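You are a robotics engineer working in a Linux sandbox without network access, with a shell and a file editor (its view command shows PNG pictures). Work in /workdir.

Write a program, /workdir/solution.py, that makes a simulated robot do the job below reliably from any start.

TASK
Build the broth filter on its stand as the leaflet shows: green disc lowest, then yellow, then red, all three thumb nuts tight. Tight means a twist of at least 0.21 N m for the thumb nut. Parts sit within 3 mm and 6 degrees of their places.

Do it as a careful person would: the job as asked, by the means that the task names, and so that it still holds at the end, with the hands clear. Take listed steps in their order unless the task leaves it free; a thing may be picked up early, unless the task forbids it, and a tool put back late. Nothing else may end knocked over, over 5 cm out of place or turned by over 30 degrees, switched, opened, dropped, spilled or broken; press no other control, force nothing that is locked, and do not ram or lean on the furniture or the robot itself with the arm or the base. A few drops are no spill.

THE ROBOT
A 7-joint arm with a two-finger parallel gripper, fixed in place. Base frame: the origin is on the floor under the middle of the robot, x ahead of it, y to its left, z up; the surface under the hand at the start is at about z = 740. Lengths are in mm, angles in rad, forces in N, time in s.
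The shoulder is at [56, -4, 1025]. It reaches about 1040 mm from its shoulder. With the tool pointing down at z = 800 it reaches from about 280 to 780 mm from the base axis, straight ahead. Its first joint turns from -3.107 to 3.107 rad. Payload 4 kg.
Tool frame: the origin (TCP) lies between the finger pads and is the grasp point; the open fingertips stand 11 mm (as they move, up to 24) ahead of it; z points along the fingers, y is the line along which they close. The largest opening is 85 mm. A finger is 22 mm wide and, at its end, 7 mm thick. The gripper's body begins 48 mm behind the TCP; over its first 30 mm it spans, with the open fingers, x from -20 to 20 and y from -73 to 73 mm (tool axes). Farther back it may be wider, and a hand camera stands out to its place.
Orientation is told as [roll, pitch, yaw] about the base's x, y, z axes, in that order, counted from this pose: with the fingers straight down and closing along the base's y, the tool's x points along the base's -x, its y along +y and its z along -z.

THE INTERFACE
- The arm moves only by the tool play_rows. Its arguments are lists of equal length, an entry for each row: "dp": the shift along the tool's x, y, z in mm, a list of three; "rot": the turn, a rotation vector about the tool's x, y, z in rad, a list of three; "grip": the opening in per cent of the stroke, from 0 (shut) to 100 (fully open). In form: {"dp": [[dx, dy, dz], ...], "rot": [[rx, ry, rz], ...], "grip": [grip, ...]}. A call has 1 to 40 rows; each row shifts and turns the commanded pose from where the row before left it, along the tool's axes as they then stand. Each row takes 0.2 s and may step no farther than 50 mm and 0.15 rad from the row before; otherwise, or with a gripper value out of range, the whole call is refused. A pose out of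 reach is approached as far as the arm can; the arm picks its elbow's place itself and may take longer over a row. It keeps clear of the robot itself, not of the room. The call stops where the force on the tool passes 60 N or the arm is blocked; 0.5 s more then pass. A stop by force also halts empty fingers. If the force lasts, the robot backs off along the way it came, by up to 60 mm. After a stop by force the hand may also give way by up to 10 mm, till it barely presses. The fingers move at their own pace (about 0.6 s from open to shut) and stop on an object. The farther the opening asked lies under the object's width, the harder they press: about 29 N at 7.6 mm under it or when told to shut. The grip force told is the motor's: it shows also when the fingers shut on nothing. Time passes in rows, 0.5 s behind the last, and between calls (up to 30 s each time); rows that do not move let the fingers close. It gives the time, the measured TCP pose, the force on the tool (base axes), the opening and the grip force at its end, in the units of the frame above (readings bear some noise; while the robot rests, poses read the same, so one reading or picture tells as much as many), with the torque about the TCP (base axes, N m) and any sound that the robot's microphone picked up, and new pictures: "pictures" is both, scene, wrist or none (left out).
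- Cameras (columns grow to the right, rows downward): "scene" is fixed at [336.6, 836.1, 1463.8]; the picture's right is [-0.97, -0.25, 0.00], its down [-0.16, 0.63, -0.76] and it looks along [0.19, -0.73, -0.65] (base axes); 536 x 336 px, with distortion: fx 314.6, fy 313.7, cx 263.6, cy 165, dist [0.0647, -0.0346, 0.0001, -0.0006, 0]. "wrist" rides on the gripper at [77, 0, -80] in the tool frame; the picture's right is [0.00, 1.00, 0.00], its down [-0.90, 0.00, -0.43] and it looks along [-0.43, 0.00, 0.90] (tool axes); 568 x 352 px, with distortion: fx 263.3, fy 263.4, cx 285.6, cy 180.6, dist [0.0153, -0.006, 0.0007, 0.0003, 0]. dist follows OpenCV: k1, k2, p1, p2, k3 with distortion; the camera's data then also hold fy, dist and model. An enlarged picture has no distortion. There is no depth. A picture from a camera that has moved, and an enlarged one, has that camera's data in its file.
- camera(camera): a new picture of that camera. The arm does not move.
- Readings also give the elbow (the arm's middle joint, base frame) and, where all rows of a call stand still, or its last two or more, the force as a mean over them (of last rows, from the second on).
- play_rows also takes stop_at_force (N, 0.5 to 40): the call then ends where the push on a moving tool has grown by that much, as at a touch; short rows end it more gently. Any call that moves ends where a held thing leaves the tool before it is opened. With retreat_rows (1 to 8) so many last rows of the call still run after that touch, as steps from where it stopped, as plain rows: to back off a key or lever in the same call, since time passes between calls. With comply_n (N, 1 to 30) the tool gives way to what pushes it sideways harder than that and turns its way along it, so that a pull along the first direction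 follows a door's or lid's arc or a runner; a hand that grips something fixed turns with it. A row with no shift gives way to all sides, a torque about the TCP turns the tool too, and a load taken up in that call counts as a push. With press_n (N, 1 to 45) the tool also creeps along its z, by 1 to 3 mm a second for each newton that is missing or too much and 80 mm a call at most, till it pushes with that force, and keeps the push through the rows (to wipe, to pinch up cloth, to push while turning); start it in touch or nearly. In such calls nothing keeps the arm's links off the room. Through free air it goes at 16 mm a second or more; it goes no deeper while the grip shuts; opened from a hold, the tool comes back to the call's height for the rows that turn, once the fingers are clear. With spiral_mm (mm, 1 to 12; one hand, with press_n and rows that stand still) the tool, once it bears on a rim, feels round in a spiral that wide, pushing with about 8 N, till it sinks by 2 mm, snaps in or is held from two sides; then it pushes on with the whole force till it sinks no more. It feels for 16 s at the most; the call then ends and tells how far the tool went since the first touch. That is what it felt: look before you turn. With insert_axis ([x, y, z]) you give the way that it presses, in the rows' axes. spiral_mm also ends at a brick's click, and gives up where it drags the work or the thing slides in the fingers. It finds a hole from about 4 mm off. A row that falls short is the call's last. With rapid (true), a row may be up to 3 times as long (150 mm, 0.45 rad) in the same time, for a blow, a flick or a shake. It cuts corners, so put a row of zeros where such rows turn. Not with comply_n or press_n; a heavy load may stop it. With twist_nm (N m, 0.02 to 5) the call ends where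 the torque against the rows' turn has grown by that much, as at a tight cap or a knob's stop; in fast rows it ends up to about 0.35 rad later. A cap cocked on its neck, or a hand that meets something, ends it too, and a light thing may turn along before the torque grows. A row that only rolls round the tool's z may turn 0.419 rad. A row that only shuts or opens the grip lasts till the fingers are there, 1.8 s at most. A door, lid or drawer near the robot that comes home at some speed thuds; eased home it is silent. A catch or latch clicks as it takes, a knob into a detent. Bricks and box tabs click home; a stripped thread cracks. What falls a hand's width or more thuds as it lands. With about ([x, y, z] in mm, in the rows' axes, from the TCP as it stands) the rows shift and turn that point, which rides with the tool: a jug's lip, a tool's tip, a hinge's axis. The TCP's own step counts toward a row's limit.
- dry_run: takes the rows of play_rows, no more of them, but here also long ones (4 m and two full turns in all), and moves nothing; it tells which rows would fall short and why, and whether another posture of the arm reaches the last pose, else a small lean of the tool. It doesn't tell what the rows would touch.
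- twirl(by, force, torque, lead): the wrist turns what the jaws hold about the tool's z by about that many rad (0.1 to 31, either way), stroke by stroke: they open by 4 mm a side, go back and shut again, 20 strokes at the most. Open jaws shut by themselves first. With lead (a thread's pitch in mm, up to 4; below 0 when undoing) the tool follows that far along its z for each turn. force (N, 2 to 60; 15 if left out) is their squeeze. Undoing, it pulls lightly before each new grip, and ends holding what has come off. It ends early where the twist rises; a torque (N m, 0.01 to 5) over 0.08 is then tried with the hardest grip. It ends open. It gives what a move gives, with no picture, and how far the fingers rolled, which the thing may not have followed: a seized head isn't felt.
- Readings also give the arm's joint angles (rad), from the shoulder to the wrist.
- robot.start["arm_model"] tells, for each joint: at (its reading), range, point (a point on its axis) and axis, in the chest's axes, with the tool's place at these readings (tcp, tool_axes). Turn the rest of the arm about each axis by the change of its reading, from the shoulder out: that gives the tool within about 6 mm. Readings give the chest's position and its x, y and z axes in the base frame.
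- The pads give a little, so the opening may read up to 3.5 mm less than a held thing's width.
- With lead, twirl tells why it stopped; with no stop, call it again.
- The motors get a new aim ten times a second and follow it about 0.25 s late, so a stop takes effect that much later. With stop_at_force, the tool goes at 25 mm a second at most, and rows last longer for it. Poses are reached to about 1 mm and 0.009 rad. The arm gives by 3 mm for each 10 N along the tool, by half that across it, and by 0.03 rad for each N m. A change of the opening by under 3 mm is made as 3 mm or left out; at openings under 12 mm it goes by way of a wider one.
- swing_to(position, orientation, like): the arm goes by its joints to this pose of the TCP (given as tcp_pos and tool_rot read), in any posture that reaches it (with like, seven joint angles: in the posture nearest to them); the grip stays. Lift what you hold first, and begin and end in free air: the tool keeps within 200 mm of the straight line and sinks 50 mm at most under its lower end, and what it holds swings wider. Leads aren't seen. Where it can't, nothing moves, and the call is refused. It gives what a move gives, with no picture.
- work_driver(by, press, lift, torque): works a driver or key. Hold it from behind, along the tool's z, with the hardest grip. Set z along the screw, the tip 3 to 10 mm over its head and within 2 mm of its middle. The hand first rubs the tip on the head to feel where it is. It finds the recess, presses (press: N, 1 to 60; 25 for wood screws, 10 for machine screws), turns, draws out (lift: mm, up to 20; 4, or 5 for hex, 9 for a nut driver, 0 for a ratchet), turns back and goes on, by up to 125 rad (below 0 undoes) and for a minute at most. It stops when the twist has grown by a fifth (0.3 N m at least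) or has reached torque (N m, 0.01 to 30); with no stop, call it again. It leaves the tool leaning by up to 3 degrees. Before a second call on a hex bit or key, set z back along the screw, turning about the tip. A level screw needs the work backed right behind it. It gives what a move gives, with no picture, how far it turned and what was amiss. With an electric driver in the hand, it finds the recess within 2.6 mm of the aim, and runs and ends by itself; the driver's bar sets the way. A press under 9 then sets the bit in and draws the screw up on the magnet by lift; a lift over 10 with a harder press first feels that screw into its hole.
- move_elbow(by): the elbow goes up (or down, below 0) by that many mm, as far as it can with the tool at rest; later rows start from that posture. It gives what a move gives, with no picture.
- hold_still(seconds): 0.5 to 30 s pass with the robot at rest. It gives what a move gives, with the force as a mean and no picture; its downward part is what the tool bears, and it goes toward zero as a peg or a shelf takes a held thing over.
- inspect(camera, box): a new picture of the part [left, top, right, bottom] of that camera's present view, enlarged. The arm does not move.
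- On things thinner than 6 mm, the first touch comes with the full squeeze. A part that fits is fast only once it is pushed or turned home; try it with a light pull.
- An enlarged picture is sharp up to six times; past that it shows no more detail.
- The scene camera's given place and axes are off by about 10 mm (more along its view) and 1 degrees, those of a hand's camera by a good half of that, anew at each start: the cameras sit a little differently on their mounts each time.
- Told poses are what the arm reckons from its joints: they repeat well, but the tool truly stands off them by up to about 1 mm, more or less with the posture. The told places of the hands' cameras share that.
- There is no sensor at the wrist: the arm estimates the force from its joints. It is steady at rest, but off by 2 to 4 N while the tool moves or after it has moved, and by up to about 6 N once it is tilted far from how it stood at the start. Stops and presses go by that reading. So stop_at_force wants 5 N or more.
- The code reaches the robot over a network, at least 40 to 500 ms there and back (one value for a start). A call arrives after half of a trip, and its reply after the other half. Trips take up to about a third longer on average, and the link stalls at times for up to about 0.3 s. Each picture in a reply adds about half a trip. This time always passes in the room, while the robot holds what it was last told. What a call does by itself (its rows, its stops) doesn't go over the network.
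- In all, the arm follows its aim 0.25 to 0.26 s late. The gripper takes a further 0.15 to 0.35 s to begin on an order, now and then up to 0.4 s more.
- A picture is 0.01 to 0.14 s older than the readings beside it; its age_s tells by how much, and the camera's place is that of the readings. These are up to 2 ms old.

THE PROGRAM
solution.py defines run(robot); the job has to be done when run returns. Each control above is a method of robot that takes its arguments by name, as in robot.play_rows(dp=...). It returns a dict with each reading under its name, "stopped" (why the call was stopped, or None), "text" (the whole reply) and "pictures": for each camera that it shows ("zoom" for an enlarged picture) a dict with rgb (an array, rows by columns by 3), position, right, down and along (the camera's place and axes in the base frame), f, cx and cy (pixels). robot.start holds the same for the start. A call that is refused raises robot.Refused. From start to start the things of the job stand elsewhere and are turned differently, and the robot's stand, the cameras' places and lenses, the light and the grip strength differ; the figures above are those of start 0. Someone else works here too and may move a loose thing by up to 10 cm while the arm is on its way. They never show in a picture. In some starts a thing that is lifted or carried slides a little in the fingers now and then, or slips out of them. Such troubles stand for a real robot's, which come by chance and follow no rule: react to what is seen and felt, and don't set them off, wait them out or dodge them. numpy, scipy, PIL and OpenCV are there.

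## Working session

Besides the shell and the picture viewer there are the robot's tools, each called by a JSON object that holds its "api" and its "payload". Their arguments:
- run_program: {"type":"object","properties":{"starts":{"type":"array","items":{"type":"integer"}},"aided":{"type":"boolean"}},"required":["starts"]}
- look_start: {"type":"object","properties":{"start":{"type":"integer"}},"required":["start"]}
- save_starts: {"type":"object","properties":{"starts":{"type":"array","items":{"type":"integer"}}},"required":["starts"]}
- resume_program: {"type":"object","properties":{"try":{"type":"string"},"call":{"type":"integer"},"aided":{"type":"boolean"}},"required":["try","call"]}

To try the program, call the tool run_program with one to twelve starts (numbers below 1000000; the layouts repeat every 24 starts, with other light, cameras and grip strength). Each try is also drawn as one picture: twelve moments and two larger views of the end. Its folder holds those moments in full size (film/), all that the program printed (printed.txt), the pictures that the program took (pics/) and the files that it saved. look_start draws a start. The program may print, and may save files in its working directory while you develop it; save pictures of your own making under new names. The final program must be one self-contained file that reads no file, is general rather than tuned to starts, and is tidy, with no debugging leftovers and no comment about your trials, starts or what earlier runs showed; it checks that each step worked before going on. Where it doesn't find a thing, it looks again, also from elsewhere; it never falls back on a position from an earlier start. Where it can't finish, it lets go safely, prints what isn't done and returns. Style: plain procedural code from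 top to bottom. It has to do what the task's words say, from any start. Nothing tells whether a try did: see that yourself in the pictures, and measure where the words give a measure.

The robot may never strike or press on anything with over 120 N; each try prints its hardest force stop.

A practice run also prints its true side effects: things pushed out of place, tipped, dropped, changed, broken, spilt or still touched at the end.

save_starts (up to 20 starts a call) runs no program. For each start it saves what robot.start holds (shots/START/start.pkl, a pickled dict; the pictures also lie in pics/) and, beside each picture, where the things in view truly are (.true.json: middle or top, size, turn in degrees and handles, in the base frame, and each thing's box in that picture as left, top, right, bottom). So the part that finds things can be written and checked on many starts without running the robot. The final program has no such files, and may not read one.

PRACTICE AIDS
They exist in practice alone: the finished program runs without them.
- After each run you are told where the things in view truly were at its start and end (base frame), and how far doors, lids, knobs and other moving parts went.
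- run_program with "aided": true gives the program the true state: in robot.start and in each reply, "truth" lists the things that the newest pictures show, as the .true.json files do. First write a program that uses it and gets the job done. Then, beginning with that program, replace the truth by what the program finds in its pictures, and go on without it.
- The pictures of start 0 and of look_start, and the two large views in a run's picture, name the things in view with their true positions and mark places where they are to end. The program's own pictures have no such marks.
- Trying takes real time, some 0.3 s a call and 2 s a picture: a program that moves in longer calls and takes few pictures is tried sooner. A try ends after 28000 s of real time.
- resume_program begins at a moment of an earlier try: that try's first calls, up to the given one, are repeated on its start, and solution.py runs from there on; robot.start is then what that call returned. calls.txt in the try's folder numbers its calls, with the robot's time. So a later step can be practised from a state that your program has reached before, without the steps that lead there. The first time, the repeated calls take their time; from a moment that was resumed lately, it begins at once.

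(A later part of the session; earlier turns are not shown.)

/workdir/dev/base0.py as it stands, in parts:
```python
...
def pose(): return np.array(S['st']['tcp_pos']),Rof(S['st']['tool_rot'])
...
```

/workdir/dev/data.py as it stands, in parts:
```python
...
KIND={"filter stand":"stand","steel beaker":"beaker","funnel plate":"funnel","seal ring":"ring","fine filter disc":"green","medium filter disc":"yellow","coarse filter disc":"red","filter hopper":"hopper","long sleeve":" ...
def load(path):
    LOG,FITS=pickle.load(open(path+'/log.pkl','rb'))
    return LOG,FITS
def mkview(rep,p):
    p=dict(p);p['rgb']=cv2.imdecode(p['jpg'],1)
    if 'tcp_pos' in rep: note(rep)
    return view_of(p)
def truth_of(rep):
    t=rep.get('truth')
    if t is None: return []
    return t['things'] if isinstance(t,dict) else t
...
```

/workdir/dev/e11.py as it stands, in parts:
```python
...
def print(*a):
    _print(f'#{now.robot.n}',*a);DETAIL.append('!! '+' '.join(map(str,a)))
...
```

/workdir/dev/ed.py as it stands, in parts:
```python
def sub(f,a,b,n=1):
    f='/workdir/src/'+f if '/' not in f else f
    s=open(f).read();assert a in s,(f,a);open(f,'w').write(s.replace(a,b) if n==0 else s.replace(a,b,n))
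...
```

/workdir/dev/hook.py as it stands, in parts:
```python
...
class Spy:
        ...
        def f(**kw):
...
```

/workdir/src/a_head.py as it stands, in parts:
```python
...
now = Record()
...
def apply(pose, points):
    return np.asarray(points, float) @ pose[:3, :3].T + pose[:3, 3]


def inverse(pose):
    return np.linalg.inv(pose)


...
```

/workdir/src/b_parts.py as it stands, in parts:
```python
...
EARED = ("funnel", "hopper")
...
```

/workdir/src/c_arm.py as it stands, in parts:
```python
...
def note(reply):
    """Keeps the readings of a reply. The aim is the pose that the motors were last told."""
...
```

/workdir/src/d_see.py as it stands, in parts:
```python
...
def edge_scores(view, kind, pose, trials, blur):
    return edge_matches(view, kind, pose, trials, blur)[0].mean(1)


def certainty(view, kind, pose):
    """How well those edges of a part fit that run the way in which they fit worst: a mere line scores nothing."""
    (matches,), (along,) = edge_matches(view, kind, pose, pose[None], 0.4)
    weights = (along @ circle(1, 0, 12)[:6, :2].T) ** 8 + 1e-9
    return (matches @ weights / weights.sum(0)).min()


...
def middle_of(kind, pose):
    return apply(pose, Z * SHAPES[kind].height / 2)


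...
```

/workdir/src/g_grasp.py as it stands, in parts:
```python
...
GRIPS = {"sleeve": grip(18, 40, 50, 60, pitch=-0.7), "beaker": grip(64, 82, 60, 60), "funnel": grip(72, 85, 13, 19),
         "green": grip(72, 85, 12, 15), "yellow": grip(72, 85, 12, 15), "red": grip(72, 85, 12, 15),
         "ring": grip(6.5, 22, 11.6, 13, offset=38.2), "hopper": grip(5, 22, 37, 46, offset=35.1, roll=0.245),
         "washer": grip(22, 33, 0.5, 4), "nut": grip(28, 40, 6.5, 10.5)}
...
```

```bash
cd /workdir && cat dev/hook.py dev/e11.py dev/ed.py dev/pics.py; sed -n 1,60p dev/data.py
```

```text
# ================= DEV HOOKS
import pickle, time, traceback
LOG=[]
class Spy:
    def __init__(s,r): s.r=r; s.start=r.start; s.Refused=r.Refused; s.n=0; s.truth={}; s.t=0; s.last=None; s.rec('start',{},r.start)
    def rec(s,name,kw,rep):
        pics={}
        for c,p in (rep.get('pictures') or {}).items():
            p=dict(p);p['jpg']=cv2.imencode('.jpg',np.asarray(p.pop('rgb')),[1,97,cv2.IMWRITE_JPEG_SAMPLING_FACTOR,cv2.IMWRITE_JPEG_SAMPLING_FACTOR_444])[1];pics[c]=p
        LOG.append((s.n,name,kw,{k:v for k,v in rep.items() if k!='pictures'},pics))
        s.t=rep.get('time_s',s.t)
        t=rep.get('truth')
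        if t is not None: s.last=t['things'] if isinstance(t,dict) else t
    def __getattr__(s,name):
        def f(**kw):
            try: rep=getattr(s.r,name)(**kw)
            except s.Refused as e:
                DETAIL.append('   REFUSED '+name+str(e)[:300]);raise
            s.n+=1;s.rec(name,kw,rep)
            if name not in('inspect','camera') and (VERBOSE or rep.get('stopped')):
                ex={k:v for k,v in kw.items() if k not in('dp','rot','grip','position','orientation','like')}
                extra=[l for l in rep['text'].split('\n') if l.split(':')[0] not in('time_s','tcp_pos','tool_rot','contact_force','wrist_torque','finger_gap','grasp_force','joint angles','elbow','chest position','chest axes','joints allow a turn about the tool\'s z of')]
                DETAIL.append(f"   #{s.n} t{rep.get('time_s')} {name} n{len(kw.get('dp',[]))} {ex or ''} p{rep.get('tcp_pos')} F{rep.get('contact_force')} g{rep.get('finger_gap')} q3={rep['joint angles'][2]} "+' | '.join(extra))
            return rep
        return f
VERBOSE=True
def truth(name,near=None):
    L=[t for t in now.robot.last or [] if name in t['name']]
    if near is not None: L=sorted(L,key=lambda t:np.linalg.norm(np.array(t['centre'])-near))[:1]
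    return [(t['centre'],t['yaw'],t['tilt']) for t in L]
def overlay(view,kind,pose,name):
    im=cv2.resize(view.rgb[...,::-1],None,fx=2,fy=2,interpolation=cv2.INTER_CUBIC)
    im=(255*(im/255.)**0.7).astype('u1')
    P,_=edges_of(kind,pose,view)
    if len(P):
        for u in project(view,apply(pose,P)): cv2.circle(im,tuple(np.round(u*2+.5).astype(int).tolist()),1,(0,0,255) if kind!='red' else (0,255,0),-1)
    cv2.imwrite(name,im,[1,88])
FITS=[];DETAIL=[]
_fit=fit
def fit(views,kind,pose,freedom,frame=None,mount_freedom=None):
    out,q=_fit(views,kind,pose,freedom,frame,mount_freedom)
    n=now.robot.n
    FITS.append((n,kind,pose,out,q,now.mount.copy()))
    if FITPRINT: DETAIL.append(f"   fit#{n} {kind} q{q:.2f} e{edge_scores(views[0],kind,out,out[None],0.35)[0]:.2f} at {out[:3,3].round(1).tolist()} moved {(out[:3,3]-pose[:3,3]).round(1).tolist()} turn {np.degrees(turn_between(pose,out)).round(1).tolist()}")
    return out,q
FITPRINT=True
_run=globals().get('run')
def run(robot):
    t0=time.process_time()
    try: (globals().get('experiment') or _run)(Spy(robot))
    except Exception as e: print(repr(e),[f'{f.name}:{f.lineno}' for f in traceback.extract_tb(e.__traceback__)])
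    print('cpu',round(time.process_time()-t0),'calls',len(LOG))
    open('detail.txt','w').write('\n'.join(DETAIL))
    pickle.dump((LOG,FITS),open('log.pkl','wb'))
CKPT={}
def checkpoint(label):
    CKPT[now.robot.n]=pickle.dumps((label,{k:v for k,v in vars(now).items() if k not in('robot','slopes')}))
    DETAIL.append(f'== {label} call {now.robot.n} t {now.robot.t}');open('detail.txt','w').write('\n'.join(DETAIL))
    pickle.dump(CKPT,open('ckpt.pkl','wb'))
def restore(robot,run,n):
    import glob
    label,d=pickle.loads(pickle.load(open(glob.glob(f'/workdir/runs/{run}*/ckpt.pkl')[0],'rb'))[n])
    vars(now).update(d);now.slopes=[];now.robot=robot;robot.n=n;note(robot.start);now.opening=vars(now).get('opening',vars(now).get('grip',100)*.85);return label
def tr(name,near):
    L=[t for t in now.robot.last or [] if name in t['name']]
    L=sorted(L,key=lambda t:np.linalg.norm(np.array(t['centre'])-near))[:1]
    return [(t['centre'],t['foot_top_z'],t['tilt']) for t in L]
NAME=dict(green='fine',yellow='medium',red='coarse')
# full run with checkpoints.  RESUME=('0NN_startS',call) to go on from a checkpoint
RESUME=None
LAST=99
_print=print
def print(*a):
    _print(f'#{now.robot.n}',*a);DETAIL.append('!! '+' '.join(map(str,a)))
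_match=match
def match(view,kind,point,reach):
    p,s=_match(view,kind,point,reach);MATCH.append((now.robot.n,kind,point,p,s));return p,s
MATCH=[]
_confirm=confirm
def confirm(thing):
    ok=_confirm(thing);FITS.append((now.robot.n,'conf',thing.kind,thing.pose,ok));return ok
def experiment(robot):
    first=0
    try:
        if RESUME: first=restore(robot,*RESUME)
        else: begin(robot);persist(survey)
        for i,step in enumerate(steps()):
            if first<=i<=LAST: checkpoint(i);carry_out(*step)
        if LAST>18: checkpoint(19);persist(tighten);print('DONE')
    except Trouble as e: print('STOPPED',e)
    finally: pickle.dump(MATCH,open('match.pkl','wb'))
    withdraw()
def sub(f,a,b,n=1):
    f='/workdir/src/'+f if '/' not in f else f
    s=open(f).read();assert a in s,(f,a);open(f,'w').write(s.replace(a,b) if n==0 else s.replace(a,b,n))
def redef(f,name,code):
    "replace top-level function name with code"
    import re
    f='/workdir/src/'+f if '/' not in f else f
    s=open(f).read();i=s.index('def '+name+'(')
    m=re.search(r'\n\n\n(?=\S)',s[i:]);j=i+m.start() if m else len(s.rstrip('\n'))
    code=code.strip('\n')
    open(f,'w').write(s[:i]+code+s[j:] if code else s[:i].rstrip('\n')+s[j:])
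# python dev/pics.py cols scale RUNdir:n[:kinds] ... : picture at or before call n, with the last fits drawn
exec(open('/workdir/dev/data.py').read())
cols=int(sys.argv[1]);sc=float(sys.argv[2]);ims=[];cache={}
for a in sys.argv[3:]:
    a=a.split(':');run=a[0] if '_' in a[0] else run.split('_')[0]+'_start'+a[0] if a[0] else run;n=int(a[1])
    if run not in cache: cache={run:load('/workdir/runs/'+run)}
    LOG,FITS=cache[run];v=None
    for m,name,kw,rep,pics in LOG:
        if 'tcp_pos' in rep: note(rep)
        if pics and m<=n: last=(m,rep,pics,now.pose,now.gap)
    m,rep,pics,now.pose,now.gap=last
    v=mkview(rep,list(pics.values())[-1]);k=sc*min(568/v.rgb.shape[1],352/v.rgb.shape[0]);im=cv2.resize(v.rgb[...,::-1],None,fx=k,fy=k,interpolation=cv2.INTER_AREA);im=(255*(im/255.)**0.7).astype('u1')
    for kind in {f[1] for f in FITS if f[0]==m and f[1]!='conf'}:
        f=[f for f in FITS if f[1]==kind and f[0]==m][-1];now.mount=f[5]
        P,_=edges_of(kind,f[3],v)
        for u in project(v,apply(f[3],P))[::2]: cv2.circle(im,tuple(np.round((u+.5)*k-.5).astype(int).tolist()),0 if sc<.9 else 1,(0,0,255) if kind!='red' else (0,255,0),-1)
    cv2.putText(im,run.split('start')[1]+':'+str(m),(5,16),0,.5,(0,255,255),1)
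    c=np.zeros((int(352*sc)+1,int(568*sc)+1,3),'u1');c[:im.shape[0],:im.shape[1]]=im[:c.shape[0],:c.shape[1]];ims.append(c)
while len(ims)%cols: ims.append(ims[0]*0)
cv2.imwrite('/tmp/m.png',np.vstack([np.hstack(ims[i:i+cols]) for i in range(0,len(ims),cols)]))
import pickle,glob,sys,numpy as np,cv2
sys.path.insert(0,'/workdir')
src=''.join(open(f).read() for f in sorted(glob.glob('/workdir/src/*.py')))
exec(compile(src,'src','exec'))
now.doubt=0.8;now.slopes=[];now.things=[];now.held=None
KIND={"filter stand":"stand","steel beaker":"beaker","funnel plate":"funnel","seal ring":"ring","fine filter disc":"green","medium filter disc":"yellow","coarse filter disc":"red","filter hopper":"hopper","long sleeve":"sleeve","thick washer":"washer","thumb nut":"nut"}
def load(path):
    LOG,FITS=pickle.load(open(path+'/log.pkl','rb'))
    return LOG,FITS
def mkview(rep,p):
    p=dict(p);p['rgb']=cv2.imdecode(p['jpg'],1)
    if 'tcp_pos' in rep: note(rep)
    return view_of(p)
def truth_of(rep):
    t=rep.get('truth')
    if t is None: return []
    return t['things'] if isinstance(t,dict) else t
def survey(s):
    path=[p for r in('008','009','010') for p in glob.glob(f'/workdir/runs/{r}_start{s}')][0]
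    LOG,_=load(path);views=[];zooms=[];T=[];start=None
    now.mount=np.eye(4)
    for n,name,kw,rep,pics in LOG:
        if 'tcp_pos' in rep: note(rep)
        for t in truth_of(rep):
            if not any(t['name']==u['name'] and np.linalg.norm(np.array(t['centre'])-u['centre'])<5 for u in T): T.append(t)
        if name=='start': start=(rep,pics);learn_arm(rep)
        if name=='camera': views.append(mkview(rep,pics['wrist']))
        if name=='inspect': zooms.append(mkview(rep,pics['zoom']))
    return views,zooms,T,start
def true_pose(t):
    k=KIND[t['name']];c=np.array(t['centre'],float);a=np.radians(t['yaw']+90)
    if k in('funnel','hopper'):
        # bbox centre is 19 mm toward the ear at yaw+90
        c=c-19*np.array([np.cos(a),np.sin(a),0])
    if k=='stand': c=c-15*np.array([np.cos(a),np.sin(a),0])
    c[2]=t['foot_top_z'][0]
    return k,shift(c)@turn(Z*a)
learn_arm(pickle.load(open('/workdir/shots/0/start.pkl','rb')))
```

```bash
cd /workdir && ls runs | tail -12; for s in 1 4 6 7 15 17 22; do echo "== $s"; grep -h '^!!' runs/035_start$s/detail.txt | cut -c1-110 | uniq -c | head -12; done
```

```text
034_start22
034_start23
035_start1
035_start11
035_start14
035_start15
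035_start17
035_start22
035_start4
035_start5
035_start6
035_start7
== 1
      1 !! ring: the ring is not in the fingers
      1 !! hopper: the hopper did not go down to its seat
      1 !! nut: the stand is not where it was
      1 !! DONE
      1 !! cpu 153 calls 643
== 4
      1 !! ring: the ring is not where it was
      1 !! DONE
      1 !! cpu 129 calls 538
== 6
      1 !! funnel: the funnel is not in the fingers
      2 !! ring: the ring is not in the fingers
      7 !! hopper: the hopper did not go down to its seat
      1 !! STOPPED the hopper could not be put in place
      1 !! cpu 159 calls 543
== 7
      2 !! sleeve: the sleeve did not go down to its seat
      1 !! nut: the stand is not where it was
      1 !! nut: the nut is not in the fingers
      1 !! DONE
      1 !! cpu 133 calls 610
== 15
      1 !! sleeve: the sleeve is not in the fingers
      1 !! sleeve: no sleeve was found
      1 !! sleeve: the sleeve is not in the fingers
      2 !! sleeve: no sleeve was found
      1 !! sleeve: the sleeve is not where it was
      1 !! sleeve: no sleeve was found
      1 !! STOPPED the sleeve could not be put in place
      1 !! cpu 305 calls 786
== 17
      1 !! sleeve: the sleeve is not in the fingers
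      2 !! sleeve: no sleeve was found
      1 !! sleeve: the sleeve is not where it was
      4 !! sleeve: the sleeve cannot be reached as it lies
      1 !! STOPPED the sleeve could not be put in place
      1 !! cpu 191 calls 508
== 22
      1 !! nut: the nut is not where it was
      1 !! DONE
      1 !! cpu 133 calls 590
```

```bash
cd /workdir && cat > dev/held.py <<'EOF'
# python dev/held.py RUNglob : for each measure of a held thing, in-hand truth vs. belief
exec(open('/workdir/dev/data.py').read())
for path in sorted(glob.glob('/workdir/runs/'+sys.argv[1])):
    LOG,FITS=load(path);base=None
    for n,name,kw,rep,pics in LOG:
        if 'tcp_pos' in rep: note(rep)
        if name=='play_rows' and kw['grip'][-1]>0: base=None
        if pics and now.gap>1 and rep.get('grasp_force',0)>5:
            T=[t for t in truth_of(rep) if t['name'] in KIND and t['name']!='filter stand']
            T=[t for t in T if np.linalg.norm(np.array(t['centre'])-now.pose[:3,3])<75]
            if not T: continue
            t=min(T,key=lambda t:np.linalg.norm(np.array(t['centre'])-now.pose[:3,3]))
            loc=apply(inverse(now.pose),t['centre'])
            if base is None: base=(t['name'],loc,t['tilt'],[t['tilt']])
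            F=[f for f in FITS if f[0]==n and f[1]==KIND[t['name']]]
            err=np.linalg.norm(middle_of(F[-1][1],F[-1][3])-t['centre']) if F else -1
            if KIND[t['name']] in EARED: err=abs(err-19)
            if t['name']==base[0] and (np.linalg.norm(loc-base[1])>1.5 or err>2.5 or t['tilt']>3):
                print(path[-8:],n,t['name'][:12],'loc',loc.round(1),'d',(loc-base[1]).round(1),'tilt',t['tilt'],'gap',now.gap,'err',round(err,1),'q',round(F[-1][4],2) if F else None)
EOF
python dev/held.py '035_start*' | head -70
```

```text
(no output)
```

```bash
cd /workdir && python - <<'EOF'
exec(open('/workdir/dev/data.py').read())
LOG,F=load('runs/035_start6')
for n,name,kw,rep,pics in LOG[248:253]:
    print(n,name,list(rep.keys()), len(truth_of(rep)))
print(truth_of(LOG[251][3])[:2])
EOF
sed -n '/#24[0-9] /,/#262 /p' runs/035_start6/detail.txt | cut -c1-170 | head -70
```

```text
248 play_rows ['stopped', 'text', 'time_s', 'tcp_pos', 'tool_rot', 'contact_force', 'wrist_torque', 'finger_gap', 'grasp_force', 'joint angles', 'elbow', "joints allow a turn about the tool's z of", 'chest position', 'chest axes', 'truth'] 16
249 inspect ['stopped', 'text', '1.55 times; it has an f, cx and cy of its own', 'truth'] 16
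250 play_rows ['stopped', 'text', 'time_s', 'tcp_pos', 'tool_rot', 'contact_force', 'wrist_torque', 'finger_gap', 'grasp_force', 'joint angles', 'elbow', "joints allow a turn about the tool's z of", 'chest position', 'chest axes', 'truth'] 16
251 inspect ['stopped', 'text', '1.52 times; it has an f, cx and cy of its own', 'truth'] 16
252 play_rows ['stopped', 'text', 'time_s', 'tcp_pos', 'tool_rot', 'contact_force', 'wrist_torque', 'finger_gap', 'grasp_force', 'joint angles', 'elbow', "joints allow a turn about the tool's z of", 'chest position', 'chest axes', 'truth'] 16
[{'name': 'filter stand', 'centre': [324.0, 415.0, 874.0], 'size': [180.0, 160.0, 268.0], 'yaw': -45.0, 'tilt': 0, 'foot_top_z': [740.0, 1008.0]}, {'name': 'steel beaker', 'centre': [314.0, 405.0, 799.0], 'size': [64.0, 64.0, 82.0], 'yaw': -33.0, 'tilt': 0, 'foot_top_z': [758.0, 840.0]}]
   #240 t479.0 play_rows n3  p[272.0, 595.6, 790.5] F[0.2, 1.1, 0.9] g22.1 q3=-0.126 
   fit#241 ring q0.63 e0.67 at [235.2, 608.2, 740.0] moved [0.2, 0.3, 0.0] turn [0.0, 0.0, 0.0]
   #242 t480.6 play_rows n4 {'stop_at_force': 9} p[271.0, 595.6, 775.9] F[0.9, 0.9, 0.2] g22.1 q3=-0.124 
   #243 t481.9 play_rows n1  p[270.9, 595.5, 775.8] F[0.9, 1.0, 0.3] g6.0 q3=-0.124 mean force: [0.91, 0.95, 0.34]
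   #244 t483.3 play_rows n4  p[270.6, 596.1, 811.4] F[0.4, -0.2, 0.8] g6.0 q3=-0.127 
   fit#245 ring q0.32 e0.65 at [234.5, 609.1, 775.6] moved [-0.4, 0.2, -0.0] turn [0.0, 0.0, 0.0]
   fit#245 ring q0.70 e0.76 at [234.1, 609.7, 775.0] moved [-0.6, 0.0, -0.6] turn [-0.1, 0.0, 0.0]
   fit#245 ring q0.70 e0.76 at [233.9, 609.6, 774.7] moved [0.2, 0.1, 0.3] turn [0.2, -0.0, -0.0]
   fit#245 ring q0.70 e0.76 at [234.0, 609.7, 774.9] moved [-0.1, -0.0, -0.1] turn [-0.0, 0.0, 0.0]
   fit#245 ring q0.70 e0.76 at [234.0, 609.6, 774.8] moved [0.0, 0.0, 0.1] turn [0.0, -0.0, -0.0]
   fit#245 ring q0.70 e0.76 at [234.0, 609.7, 774.9] moved [0.0, 0.0, -0.0] turn [0.0, 0.0, 0.0]
   #246 t489.1 play_rows n16  p[350.1, 393.2, 965.1] F[1.1, -0.3, -0.4] g4.3 q3=-0.148 
   fit#247 ring q0.21 e0.12 at [312.3, 404.1, 928.4] moved [-0.4, 0.1, 0.0] turn [0.0, 0.0, 0.0]
   fit#247 ring q0.26 e0.18 at [312.0, 403.3, 931.1] moved [-0.1, -0.2, 0.1] turn [-1.1, 0.5, 0.0]
   fit#247 ring q0.25 e0.18 at [310.2, 399.3, 938.5] moved [-0.2, -0.1, 0.0] turn [-0.4, 0.2, -0.0]
   fit#247 ring q0.26 e0.18 at [312.0, 403.1, 931.1] moved [0.0, -0.2, -0.0] turn [-0.3, 0.1, 0.0]
   fit#247 ring q0.26 e0.18 at [310.1, 399.2, 938.4] moved [-0.1, -0.1, -0.1] turn [-0.3, 0.1, 0.0]
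   fit#247 ring q0.26 e0.16 at [312.1, 403.4, 931.3] moved [-0.0, 0.1, 0.2] turn [0.0, 0.0, 0.0]
   fit#247 green q0.22 e0.27 at [308.0, 403.4, 878.0] moved [-0.5, 0.0, 0.0] turn [0.0, 0.0, 0.0]
   #248 t490.4 play_rows n1  p[345.6, 393.1, 962.4] F[0.7, -0.5, -1.1] g4.3 q3=-0.15 
   fit#249 ring q0.25 e0.14 at [308.0, 403.2, 928.6] moved [0.3, -0.1, -0.0] turn [0.0, 0.0, -0.0]
   fit#249 ring q0.24 e0.15 at [307.7, 402.6, 931.8] moved [-0.1, -0.0, 0.1] turn [0.1, -0.0, -0.0]
   fit#249 ring q0.23 e0.27 at [313.2, 418.7, 923.8] moved [0.3, -0.0, 0.1] turn [0.2, -0.0, -0.0]
   fit#249 ring q0.25 e0.15 at [307.6, 402.7, 931.8] moved [-0.0, 0.1, -0.0] turn [0.2, -0.1, -0.0]
   fit#249 ring q0.24 e0.28 at [313.3, 418.7, 923.8] moved [0.2, -0.0, 0.0] turn [0.1, 0.0, -0.0]
   fit#249 ring q0.24 e0.16 at [307.5, 402.6, 931.7] moved [-0.1, -0.1, -0.1] turn [0.0, 0.0, -0.0]
   fit#249 green q0.20 e0.30 at [304.5, 403.0, 878.0] moved [-0.1, 0.0, 0.0] turn [0.0, 0.0, 0.0]
   #250 t491.8 play_rows n1  p[341.7, 393.1, 958.7] F[0.0, -0.6, -0.4] g4.3 q3=-0.15 
   fit#251 ring q0.24 e0.12 at [303.5, 402.6, 928.1] moved [-0.1, 0.0, 0.0] turn [0.0, 0.0, 0.0]
   fit#251 ring q0.25 e0.17 at [304.8, 407.1, 929.0] moved [0.0, 0.2, 0.2] turn [0.1, -0.0, -0.0]
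   fit#251 ring q0.25 e0.31 at [305.7, 409.9, 920.9] moved [-0.2, 0.1, 0.0] turn [-0.2, 0.1, -0.0]
   fit#251 ring q0.25 e0.17 at [304.8, 407.1, 929.0] moved [0.1, 0.0, 0.1] turn [0.0, -0.0, -0.0]
   fit#251 ring q0.26 e0.31 at [305.6, 409.8, 920.8] moved [-0.1, -0.0, -0.1] turn [-0.2, 0.0, 0.0]
   fit#251 ring q0.26 e0.17 at [304.9, 407.1, 929.1] moved [0.0, 0.0, 0.1] turn [0.0, 0.0, 0.0]
   fit#251 green q0.30 e0.34 at [298.7, 400.1, 878.0] moved [-0.7, 0.2, 0.0] turn [0.0, 0.0, 0.0]
   #252 t493.3 play_rows n1  p[335.9, 385.7, 959.1] F[0.8, 0.8, -0.5] g4.3 q3=-0.154 
   #253 t494.1 play_rows n1  p[336.0, 386.4, 945.6] F[0.8, 0.0, 1.2] g4.3 q3=-0.155 
   #254 t494.9 play_rows n1  p[337.0, 386.3, 938.2] F[2.4, 1.3, 3.3] g4.8 q3=-0.155 
   #255 t496.2 play_rows n6 {'stop_at_force': 8} p[335.7, 386.1, 928.5] F[0.3, -1.0, 3.5] g0.0 q3=-0.155 stopped in row 5: the held thing left the tool; the commanded pos
!! ring: the ring is not in the fingers
   #256 t497.5 play_rows n1  p[335.5, 385.9, 928.5] F[0.2, -0.8, 1.0] g7.9 q3=-0.155 mean force: [0.29, -0.82, 1.29]
   #257 t499.3 play_rows n6  p[335.6, 385.8, 1052.6] F[1.5, 1.7, -0.2] g7.9 q3=-0.173 heard: thud
   #258 t504.1 play_rows n20  p[293.2, 411.1, 1130.0] F[-0.3, 1.1, 1.4] g7.9 q3=0.298 
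   #260 t507.3 play_rows n12  p[287.6, 397.4, 1131.0] F[0.1, 0.5, 0.6] g7.9 q3=0.033 
   #262 t509.7 play_rows n8  p[267.9, 346.6, 1119.5] F[0.9, 1.4, 1.9] g7.9 q3=-0.01 
```

```bash
cd /workdir && python - <<'EOF'
import sys;sys.path.insert(0,'dev')
from ed import *
sub('/workdir/dev/held.py',"if 'tcp_pos' in rep: note(rep)","if 'tcp_pos' in rep: note(rep);gf=rep['grasp_force']")
sub('/workdir/dev/held.py',"rep.get('grasp_force',0)>5","gf>5")
EOF
python dev/held.py '035_start*' | cut -c1-130 | head -70; python - <<'EOF'
import pickle,glob
for p in sorted(glob.glob('/workdir/runs/035_start*')):
    L,_=pickle.load(open(p+'/log.pkl','rb'))
    g=[r[3]['grasp_force'] for r in L if 'grasp_force' in r[3]]
    print(p[-8:],max(g),end='; ')
EOF
```

```text
5_start1 345 filter hoppe loc [19.5 33.5 35.9] d [ 0.   1.8 -4.1] tilt 17 gap 5.2 err 20 q None
5_start1 347 filter hoppe loc [19.6 32.9 37.8] d [ 0.1  1.3 -2.2] tilt 19 gap 5.2 err 20 q None
5_start1 349 filter hoppe loc [19.7 32.7 36. ] d [ 0.3  1.1 -3.9] tilt 46 gap 5.2 err 20 q None
5_start1 351 filter hoppe loc [19.6 32.3 36.2] d [ 0.2  0.7 -3.7] tilt 19 gap 5.2 err 20 q None
5_start1 353 filter hoppe loc [20.1 32.4 36.3] d [ 0.6  0.8 -3.7] tilt 4 gap 5.2 err 0.5 q 0.46
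5_start1 355 filter hoppe loc [20.4 32.5 36.6] d [ 1.   0.9 -3.4] tilt 1 gap 5.2 err 0.2 q 0.49
5_start1 406 thick washer loc [ 4.4 -0.8 22.7] d [-0.8 -1.1  0.5] tilt 0 gap 20.8 err 4.6 q 0.5
5_start1 408 thick washer loc [ 3.7 -0.1 22.2] d [-1.5 -0.4  0. ] tilt 0 gap 20.8 err 3.0 q 0.51
_start11 108 long sleeve loc [13.9  0.2 32.1] d [0. 0. 0.] tilt 0 gap 16.8 err 2.9 q 0.58
_start11 110 long sleeve loc [14.2 -0.1 30.6] d [ 0.3 -0.3 -1.5] tilt 2 gap 16.8 err 3.6 q 0.47
_start11 112 long sleeve loc [14.2 -0.3 31.6] d [ 0.4 -0.5 -0.5] tilt 5 gap 16.8 err 2.9 q 0.54
_start11 132 steel beaker loc [ 1.   0.4 37.4] d [ 0.3  1.3 -0.6] tilt 0 gap 63.2 err 1.1 q 0.56
_start11 166 seal ring loc [ 0.4 38.  27.2] d [ 1.5 -0.6  0.1] tilt 0 gap 6.4 err 1.3 q 0.57
_start11 280 filter hoppe loc [19.3 29.  39.2] d [ 1.3  1.2 -1.1] tilt 1 gap 5.2 err 0.1 q 0.37
_start15 110 long sleeve loc [28.9 -0.1 53.8] d [0. 0. 0.] tilt 1 gap 16.4 err 27.4 q 0.18
_start17 121 long sleeve loc [13.5  0.5 31.4] d [-0.1  0.7 -1.1] tilt 2 gap 17.5 err 3.3 q 0.41
_start17 123 long sleeve loc [13.4  0.6 31.7] d [-0.3  0.7 -0.8] tilt 4 gap 17.5 err 3.6 q 0.4
5_start4 112 long sleeve loc [12.6  0.  29.3] d [-1.2  1.  -0.2] tilt 0 gap 16.8 err 1.4 q 0.49
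5_start4 291 filter hoppe loc [18.8 29.  43.4] d [ 0.7 -0.1  5.1] tilt 1 gap 5.1 err 0.8 q 0.42
5_start4 293 filter hoppe loc [18.4 29.2 43.5] d [0.3 0.2 5.3] tilt 1 gap 5.1 err 1.0 q 0.43
5_start6 222 fine filter  loc [ 1.1 -0.8 14.4] d [ 0.4 -1.5 -0. ] tilt 0 gap 72.0 err 1.2 q 0.57
5_start6 247 seal ring loc [ 17.6 -36.3  37.1] d [18.   2.5  9.6] tilt 26 gap 4.3 err 22.1 q 0.26
5_start6 249 seal ring loc [ 17.5 -36.8  35.3] d [18.   1.9  7.8] tilt 24 gap 4.3 err 23.4 q 0.24
5_start6 251 seal ring loc [ 17.2 -37.8  31.7] d [17.7  0.9  4.2] tilt 22 gap 4.3 err 17.8 q 0.26
5_start6 342 seal ring loc [ -6.6 -36.5  23.4] d [0. 0. 0.] tilt 155 gap 9.6 err 1.8 q 0.64
5_start6 344 seal ring loc [ -7.1 -36.5  23. ] d [-0.5  0.1 -0.3] tilt 178 gap 9.6 err 2.2 q 0.62
5_start6 356 seal ring loc [ -0.5 -39.6  26.9] d [0. 0. 0.] tilt 180 gap 6.0 err 1.3 q 0.6
5_start6 358 seal ring loc [ -0.6 -38.9  26. ] d [-0.2  0.7 -0.9] tilt 180 gap 6.0 err 1.5 q 0.67
5_start6 360 seal ring loc [  0.4 -38.7  27. ] d [0.8 0.9 0.1] tilt 180 gap 6.0 err 0.5 q 0.66
5_start6 386 filter hoppe loc [ 19.  -31.4  37.3] d [-0.5  1.2 -3.5] tilt 18 gap 5.3 err 20 q None
5_start6 388 filter hoppe loc [ 20.4 -31.9  37.9] d [ 0.9  0.7 -2.9] tilt 18 gap 5.3 err 20 q None
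5_start6 390 filter hoppe loc [ 20.1 -32.   37.5] d [ 0.7  0.7 -3.4] tilt 44 gap 5.3 err 20 q None
5_start6 392 filter hoppe loc [ 19.9 -31.4  37.1] d [ 0.4  1.3 -3.8] tilt 17 gap 5.3 err 20 q None
5_start6 394 filter hoppe loc [ 20.  -31.7  37.3] d [ 0.5  1.  -3.5] tilt 2 gap 5.3 err 0.3 q 0.5
5_start6 396 filter hoppe loc [ 19.7 -32.3  37.4] d [ 0.2  0.4 -3.5] tilt 0 gap 5.3 err 0.2 q 0.5
5_start6 435 filter hoppe loc [ 18.9 -32.   40.4] d [-0.2  0.1 -0.6] tilt 17 gap 5.3 err 20 q None
5_start6 439 filter hoppe loc [ 20.3 -31.6  40.2] d [ 1.2  0.5 -0.7] tilt 17 gap 5.3 err 20 q None
5_start6 441 filter hoppe loc [ 19.5 -32.2  39.7] d [ 0.4 -0.  -1.3] tilt 43 gap 5.3 err 20 q None
5_start6 443 filter hoppe loc [ 19.4 -32.3  40. ] d [ 0.3 -0.2 -1. ] tilt 17 gap 5.3 err 20 q None
5_start6 445 filter hoppe loc [ 19.8 -32.3  38.9] d [ 0.7 -0.1 -2. ] tilt 0 gap 5.3 err 0.0 q 0.52
5_start6 485 filter hoppe loc [ 19.2 -31.   38.8] d [ 0.6  1.7 -1.4] tilt 16 gap 5.3 err 20 q None
5_start6 489 filter hoppe loc [ 18.7 -31.7  40.1] d [ 0.1  1.  -0.2] tilt 16 gap 5.3 err 20 q None
5_start6 491 filter hoppe loc [ 19.2 -31.7  39.9] d [ 0.6  1.  -0.3] tilt 41 gap 5.3 err 20 q None
5_start6 493 filter hoppe loc [ 19.3 -31.8  40.4] d [0.7 0.8 0.1] tilt 16 gap 5.3 err 20 q None
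5_start6 495 filter hoppe loc [ 18.4 -31.3  40.9] d [-0.2  1.4  0.6] tilt 0 gap 5.3 err 0.2 q 0.52
5_start6 527 filter hoppe loc [ 19.2 -32.3  42. ] d [-0.3  0.   1.7] tilt 0 gap 5.3 err 0.7 q 0.51
5_start6 537 filter hoppe loc [ 20.5 -32.5  44. ] d [ 1.  -0.1  3.8] tilt 1 gap 5.3 err 0.5 q 0.54
5_start7 103 long sleeve loc [13.5 -0.  31. ] d [ 1.1 -0.4 -1.4] tilt 4 gap 16.8 err 5.6 q 0.58
5_start7 105 long sleeve loc [14.2  0.1 32.4] d [ 1.8 -0.3  0. ] tilt 7 gap 16.8 err 5.5 q 0.56
5_start7 113 long sleeve loc [14.   0.5 32.7] d [1.5 0.1 0.3] tilt 47 gap 16.8 err -1 q None
5_start7 117 long sleeve loc [14.1  0.1 32.5] d [ 1.7 -0.3  0.1] tilt 63 gap 16.8 err -1 q None
5_start7 119 long sleeve loc [12.9 -0.2 32.1] d [ 0.5 -0.6 -0.3] tilt 47 gap 16.8 err -1 q None
5_start7 121 long sleeve loc [13.5  0.2 32.3] d [ 1.1 -0.2 -0.1] tilt 47 gap 16.8 err -1 q None
5_start7 125 long sleeve loc [14.4 -0.4 32.1] d [ 2.  -0.8 -0.3] tilt 78 gap 16.8 err -1 q None
5_start7 129 long sleeve loc [13.5  0.2 31.6] d [ 1.1 -0.2 -0.8] tilt 6 gap 16.8 err 5.1 q 0.61
5_start7 131 long sleeve loc [12.8  0.4 32.2] d [ 0.4 -0.  -0.2] tilt 8 gap 16.8 err 3.6 q 0.54
5_start7 139 long sleeve loc [14.9 -0.  32.4] d [ 2.4 -0.4 -0. ] tilt 8 gap 16.5 err 6.9 q 0.43
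5_start7 187 steel beaker loc [-0.6  0.7 35.2] d [ 0.3  1.5 -0.8] tilt 0 gap 62.9 err 1.3 q 0.63
5_start7 238 fine filter  loc [ 0.7  0.2 21. ] d [-0.5  0.7  5.1] tilt 0 gap 71.3 err 1.6 q 0.53
5_start7 240 fine filter  loc [ 0.   0.2 21. ] d [-1.2  0.7  5.1] tilt 0 gap 71.3 err 0.9 q 0.53
5_start7 273 medium filte loc [ 0.2 -0.2 17.6] d [ 0.2 -0.7  3.1] tilt 0 gap 71.3 err 1.6 q 0.58
5_start7 275 medium filte loc [ 0.1 -0.1 18.1] d [ 0.1 -0.6  3.6] tilt 0 gap 71.3 err 1.5 q 0.57
5_start1 24.4; _start11 34.5; _start14 0.1; _start15 36.2; _start17 33.5; _start22 42.5; 5_start4 21.4; 5_start5 0.2; 5_start6 26.3; 5_start7 38.5; 
```

```bash
cd /workdir && for s in 1 6 15 17 7; do echo "== $s"; grep -v 'fit#' runs/035_start$s/detail.txt | grep -B3 -m1 'not in the fingers' | cut -c1-150; done; echo; grep -v 'fit#' runs/035_start15/detail.txt | sed -n '/#105 /,/#114 /p' | cut -c1-150; grep -v 'fit#' runs/035_start7/detail.txt | sed -n '/#49[0-9] /,/#501 /p' | cut -c1-150 | head -12
```

```text
== 1
   #292 t576.6 play_rows n4 {'stop_at_force': 9} p[447.8, 553.3, 775.6] F[-1.4, 0.6, 1.5] g21.6 q3=-0.024 
   #293 t577.9 play_rows n1  p[447.6, 552.8, 776.7] F[-0.9, -0.7, 1.7] g6.0 q3=-0.026 mean force: [-1.18, -0.46, 1.52]
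   #294 t579.3 play_rows n4  p[447.8, 553.4, 811.3] F[-2.2, 0.1, -0.5] g0.0 q3=-0.028 stopped in row 4: the held thing left the tool; the commanded po
!! ring: the ring is not in the fingers
== 6
   #167 t347.8 play_rows n6 {'stop_at_force': 9} p[384.3, 181.0, 767.8] F[-0.9, 0.7, -0.1] g85.2 q3=0.229 
   #168 t349.6 play_rows n1  p[384.3, 180.9, 767.9] F[-1.2, 0.7, 0.6] g71.5 q3=0.229 mean force: [-0.97, 0.72, 0.04]
   #169 t351.1 play_rows n4  p[384.1, 180.6, 802.2] F[-1.4, 0.4, -0.7] g60.7 q3=0.278 stopped in row 4: the held thing left the tool; the commanded po
!! funnel: the funnel is not in the fingers
== 15
   #108 t250.4 play_rows n1  p[706.9, 139.5, 827.2] F[0.3, -2.0, 1.6] g16.8 q3=0.099 mean force: [0.16, -2.27, 1.55]
   #109 t251.9 play_rows n4  p[706.7, 139.7, 862.8] F[-0.1, -1.2, -0.9] g16.4 q3=0.096 
   #111 t254.5 play_rows n26  p[659.1, 147.8, 931.9] F[0.4, -1.5, 1.7] g0.0 q3=0.082 stopped in row 6: the held thing left the tool; the commanded pos
!! sleeve: the sleeve is not in the fingers
== 17
   #96 t223.9 play_rows n1  p[375.6, -563.7, 828.0] F[0.6, 0.0, -0.9] g16.8 q3=-0.176 mean force: [0.7, 0.16, -1.09]
   #97 t225.6 play_rows n4  p[376.5, -563.7, 863.5] F[-1.3, 1.4, -1.4] g16.8 q3=-0.086 
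   #99 t229.9 play_rows n40  p[376.0, -563.7, 1007.4] F[-0.5, 0.5, -0.5] g0.0 q3=0.175 stopped in row 5: the held thing left the tool; the commanded p
!! sleeve: the sleeve is not in the fingers
== 7
   #495 t1115.5 play_rows n4  p[854.1, 7.7, 808.3] F[0.1, -1.0, 2.8] g27.5 q3=0.171 
   #497 t1121.3 play_rows n22  p[596.7, 151.9, 802.9] F[0.0, -0.1, 0.8] g27.5 q3=-0.59 
   #499 t1123.5 play_rows n4  p[600.0, 148.1, 782.4] F[-1.5, -5.1, 13.6] g0.0 q3=-0.635 
!! nut: the nut is not in the fingers

   #105 t245.7 play_rows n3  p[706.3, 138.5, 870.1] F[0.5, -0.5, 3.5] g39.6 q3=0.096 
   #107 t248.8 play_rows n10 {'stop_at_force': 9} p[706.8, 139.6, 827.0] F[0.5, -2.4, 1.4] g39.6 q3=0.099 
   #108 t250.4 play_rows n1  p[706.9, 139.5, 827.2] F[0.3, -2.0, 1.6] g16.8 q3=0.099 mean force: [0.16, -2.27, 1.55]
   #109 t251.9 play_rows n4  p[706.7, 139.7, 862.8] F[-0.1, -1.2, -0.9] g16.4 q3=0.096 
   #111 t254.5 play_rows n26  p[659.1, 147.8, 931.9] F[0.4, -1.5, 1.7] g0.0 q3=0.082 stopped in row 6: the held thing left the tool; the commanded pos
!! sleeve: the sleeve is not in the fingers
   #112 t255.8 play_rows n1  p[659.0, 147.7, 932.0] F[0.0, -1.7, 1.0] g8.0 q3=0.084 mean force: [-0.01, -1.72, 0.98]
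   #113 t256.8 play_rows n1  p[658.8, 147.7, 952.0] F[-1.3, -1.9, 1.3] g8.0 q3=0.082 
   #114 t263.2 play_rows n28  p[656.4, 135.2, 1043.9] F[-1.0, 0.8, -1.3] g8.0 q3=0.503 
   #491 t1110.6 play_rows n3  p[854.0, 7.5, 790.4] F[-0.4, 0.0, 3.8] g40.3 q3=0.173 
   #493 t1112.7 play_rows n5 {'stop_at_force': 9} p[853.8, 7.5, 772.0] F[0.1, -0.5, 3.4] g40.3 q3=0.175 
   #494 t1114.0 play_rows n1  p[853.9, 7.5, 772.4] F[0.1, -0.6, 3.7] g27.5 q3=0.175 mean force: [0.11, -0.52, 3.58]
   #495 t1115.5 play_rows n4  p[854.1, 7.7, 808.3] F[0.1, -1.0, 2.8] g27.5 q3=0.171 
   #497 t1121.3 play_rows n22  p[596.7, 151.9, 802.9] F[0.0, -0.1, 0.8] g27.5 q3=-0.59 
   #499 t1123.5 play_rows n4  p[600.0, 148.1, 782.4] F[-1.5, -5.1, 13.6] g0.0 q3=-0.635 
!! nut: the nut is not in the fingers
   #500 t1125.2 play_rows n1  p[600.2, 148.3, 782.0] F[0.7, -1.1, 0.5] g8.1 q3=-0.635 mean force: [0.3, -1.05, 0.88]
   #501 t1126.5 play_rows n3  p[599.7, 151.0, 820.0] F[2.3, -1.1, 0.2] g8.1 q3=-0.654 
```

```bash
cd /workdir && cat > dev/cases.py <<'EOF'
# collect in-hand pictures with truth -> list of cases
exec(open('/workdir/dev/data.py').read())
def held_cases(pattern):
    for path in sorted(glob.glob('/workdir/runs/'+pattern)):
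        LOG,FITS=load(path);gf=0;first=True
        for n,name,kw,rep,pics in LOG:
            if 'tcp_pos' in rep: note(rep);gf=rep['grasp_force']
            if name=='play_rows' and kw['grip'][-1]>0: first=True
            if pics and now.gap>1 and gf>5:
                F=[f for f in FITS if f[0]==n and f[1] in GRIPS and np.linalg.norm(middle_of(f[1],f[2])-now.pose[:3,3])<70]
                if not F or F[0] is not [f for f in FITS if f[0]==n][0]: continue
                kind=F[0][1];F=[f for f in F if f[1]==kind]
                T=[t for t in truth_of(rep) if KIND.get(t['name'])==kind and np.linalg.norm(np.array(t['centre'])-now.pose[:3,3])<75]
                t=min(T,key=lambda t:np.linalg.norm(np.array(t['centre'])-now.pose[:3,3])) if T else None
                now.mount=F[0][5];now.things=[];now.held=None
                yield path[-11:].split('start')[1],n,kind,mkview(rep,list(pics.values())[-1]),F[0][2],F[-1][3],F[-1][4],t,first
                first=False
EOF
cat > /tmp/t.py <<'EOF'
exec(open('/workdir/dev/cases.py').read())
now.doubt=1.5
from collections import defaultdict
S=defaultdict(list)
for s,n,kind,v,p0,p1,q,t,first in held_cases('035_start*'):
    S[kind].append((edge_scores(v,kind,p1,p1[None],0.4)[0],certainty(v,kind,p1),q,s,n))
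for k,L in S.items():
    A=np.array([l[:3] for l in L]);print(k,len(L),'e',np.percentile(A[:,0],[10,50]).round(2),'c',np.percentile(A[:,1],[10,50]).round(2),'q',np.percentile(A[:,2],[10,50]).round(2),'low',[f'{l[3]}:{l[4]} e{l[0]:.2f} c{l[1]:.2f} q{l[2]:.2f}' for l in sorted(L)[:4]])
EOF
python /tmp/t.py
```

```text
sleeve 56 e [0.48 0.59] c [0.38 0.46] q [0.41 0.51] low ['15:110 e0.20 c0.04 q0.18', '11:87 e0.42 c0.40 q0.48', '7:85 e0.47 c0.43 q0.53', '17:98 e0.47 c0.36 q0.34']
beaker 12 e [0.63 0.7 ] c [0.59 0.62] q [0.54 0.56] low ['7:183 e0.60 c0.55 q0.54', '11:129 e0.63 c0.59 q0.59', '22:128 e0.65 c0.62 q0.56', '4:130 e0.68 c0.62 q0.53']
funnel 12 e [0.56 0.59] c [0.48 0.52] q [0.39 0.43] low ['1:184 e0.53 c0.48 q0.38', '11:149 e0.56 c0.50 q0.44', '7:205 e0.56 c0.53 q0.42', '6:187 e0.56 c0.48 q0.43']
ring 53 e [0.66 0.75] c [0.54 0.69] q [0.58 0.65] low ['6:249 e0.16 c0.07 q0.24', '6:247 e0.16 c0.08 q0.26', '6:251 e0.17 c0.14 q0.26', '22:235 e0.58 c0.49 q0.57']
green 14 e [0.6  0.64] c [0.56 0.61] q [0.53 0.57] low ['6:222 e0.58 c0.56 q0.57', '22:181 e0.59 c0.54 q0.60', '11:180 e0.61 c0.57 q0.53', '7:236 e0.61 c0.57 q0.57']
yellow 14 e [0.65 0.69] c [0.59 0.65] q [0.52 0.6 ] low ['6:278 e0.64 c0.58 q0.58', '22:217 e0.65 c0.59 q0.60', '11:214 e0.66 c0.58 q0.50', '7:275 e0.67 c0.62 q0.57']
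red 12 e [0.65 0.72] c [0.58 0.64] q [0.56 0.59] low ['6:312 e0.62 c0.58 q0.60', '11:248 e0.65 c0.63 q0.59', '4:254 e0.66 c0.63 q0.60', '22:251 e0.66 c0.62 q0.59']
hopper 32 e [0.44 0.58] c [0.35 0.46] q [0.37 0.5 ] low ['1:332 e0.41 c0.29 q0.43', '1:328 e0.42 c0.34 q0.39', '1:330 e0.44 c0.26 q0.36', '22:281 e0.44 c0.39 q0.36']
washer 29 e [0.5  0.56] c [0.3  0.45] q [0.54 0.71] low ['22:317 e0.41 c0.27 q0.65', '4:345 e0.46 c0.42 q0.66', '11:299 e0.48 c0.35 q0.57', '7:373 e0.51 c0.31 q0.54']
nut 33 e [0.4  0.61] c [0.24 0.52] q [0.34 0.5 ] low ['22:465 e0.28 c0.17 q0.38', '22:439 e0.36 c0.11 q0.28', '7:498 e0.38 c0.28 q0.28', '22:441 e0.40 c0.15 q0.37']
```

```bash
cd /workdir && python dev/pics.py 4 0.62 035_start22:439 :441 :465 7:498 1:328 :332 :485 7:454 && grep -v '^!!' runs/035_start1/detail.txt | sed -n '/#326 /,/#342 /p' | grep -v 'fit#.* hopper' | cut -c1-150 | head -24;  python dev/held.py '035_start1' | cut -c1-130 | head -3
```

```text
   #326 t633.2 play_rows n1  p[541.1, 266.8, 800.4] F[-3.6, -1.3, 1.4] g5.2 q3=0.051 mean force: [-2.85, -0.98, 1.14]
   #327 t634.7 play_rows n4  p[540.3, 266.4, 835.1] F[-1.4, 0.4, -0.2] g5.2 q3=0.04 
   #329 t640.4 play_rows n15  p[345.4, 393.0, 1081.5] F[-2.1, -1.6, 1.8] g5.2 q3=-0.07 
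   fit#330 rods q0.65 e0.59 at [379.3, 362.2, 740.0] moved [-0.4, -0.1, 0.0] turn [0.0, 0.0, 0.1]
   #331 t642.1 play_rows n1  p[347.1, 387.5, 1082.8] F[-2.5, 0.0, -0.4] g5.2 q3=-0.072 
   fit#332 rods q0.65 e0.53 at [379.3, 362.5, 740.0] moved [-0.5, -0.2, 0.0] turn [0.0, 0.0, 0.0]
   #333 t643.7 play_rows n1  p[347.2, 387.7, 1069.7] F[-2.0, -0.4, 1.1] g5.2 q3=-0.077 
   #334 t644.6 play_rows n1  p[346.9, 386.4, 1061.1] F[-1.4, -1.6, -1.0] g5.2 q3=-0.077 
   #335 t646.4 play_rows n6 {'stop_at_force': 8} p[347.2, 387.9, 1056.3] F[-2.3, 0.4, 0.8] g5.2 q3=-0.079 stopped in row 6: the force on the tool chan
   #336 t647.9 play_rows n4 {'stop_at_force': 8} p[346.8, 387.4, 1056.3] F[-4.2, 0.1, 2.4] g5.2 q3=-0.079 stopped in row 4: the force on the tool chan
   #337 t653.1 play_rows n2 {'press_n': 8, 'spiral_mm': 5, 'insert_axis': [-0.011999712002073587, -0.24641718019077008, 0.9690895625372802]} p[344.9, 
   #338 t654.7 play_rows n7 {'stop_at_force': 13} p[343.2, 392.2, 1046.7] F[-3.8, -0.6, 4.5] g5.7 q3=-0.068 stopped in row 4: the force on the tool ch
   #339 t656.3 play_rows n7 {'stop_at_force': 13} p[343.0, 391.8, 1046.7] F[-1.4, -1.0, 5.9] g6.0 q3=-0.075 stopped in row 5: the force on the tool ch
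   #340 t658.1 play_rows n7 {'stop_at_force': 13} p[342.0, 392.1, 1043.7] F[-1.7, -0.2, 5.1] g6.8 q3=-0.077 stopped in row 5: the force on the tool ch
   #341 t659.8 play_rows n6 {'stop_at_force': 13} p[341.1, 392.3, 1040.6] F[-0.8, 0.4, 5.6] g8.1 q3=-0.084 stopped in row 5: the force on the tool cha
   #342 t661.3 play_rows n5 {'stop_at_force': 13} p[341.8, 392.0, 1041.7] F[-3.8, -0.1, 3.9] g8.1 q3=-0.087 stopped in row 4: the force on the tool ch
5_start1 345 filter hoppe loc [19.5 33.5 35.9] d [ 0.   1.8 -4.1] tilt 17 gap 5.2 err 20 q None
5_start1 347 filter hoppe loc [19.6 32.9 37.8] d [ 0.1  1.3 -2.2] tilt 19 gap 5.2 err 20 q None
5_start1 349 filter hoppe loc [19.7 32.7 36. ] d [ 0.3  1.1 -3.9] tilt 46 gap 5.2 err 20 q None
```

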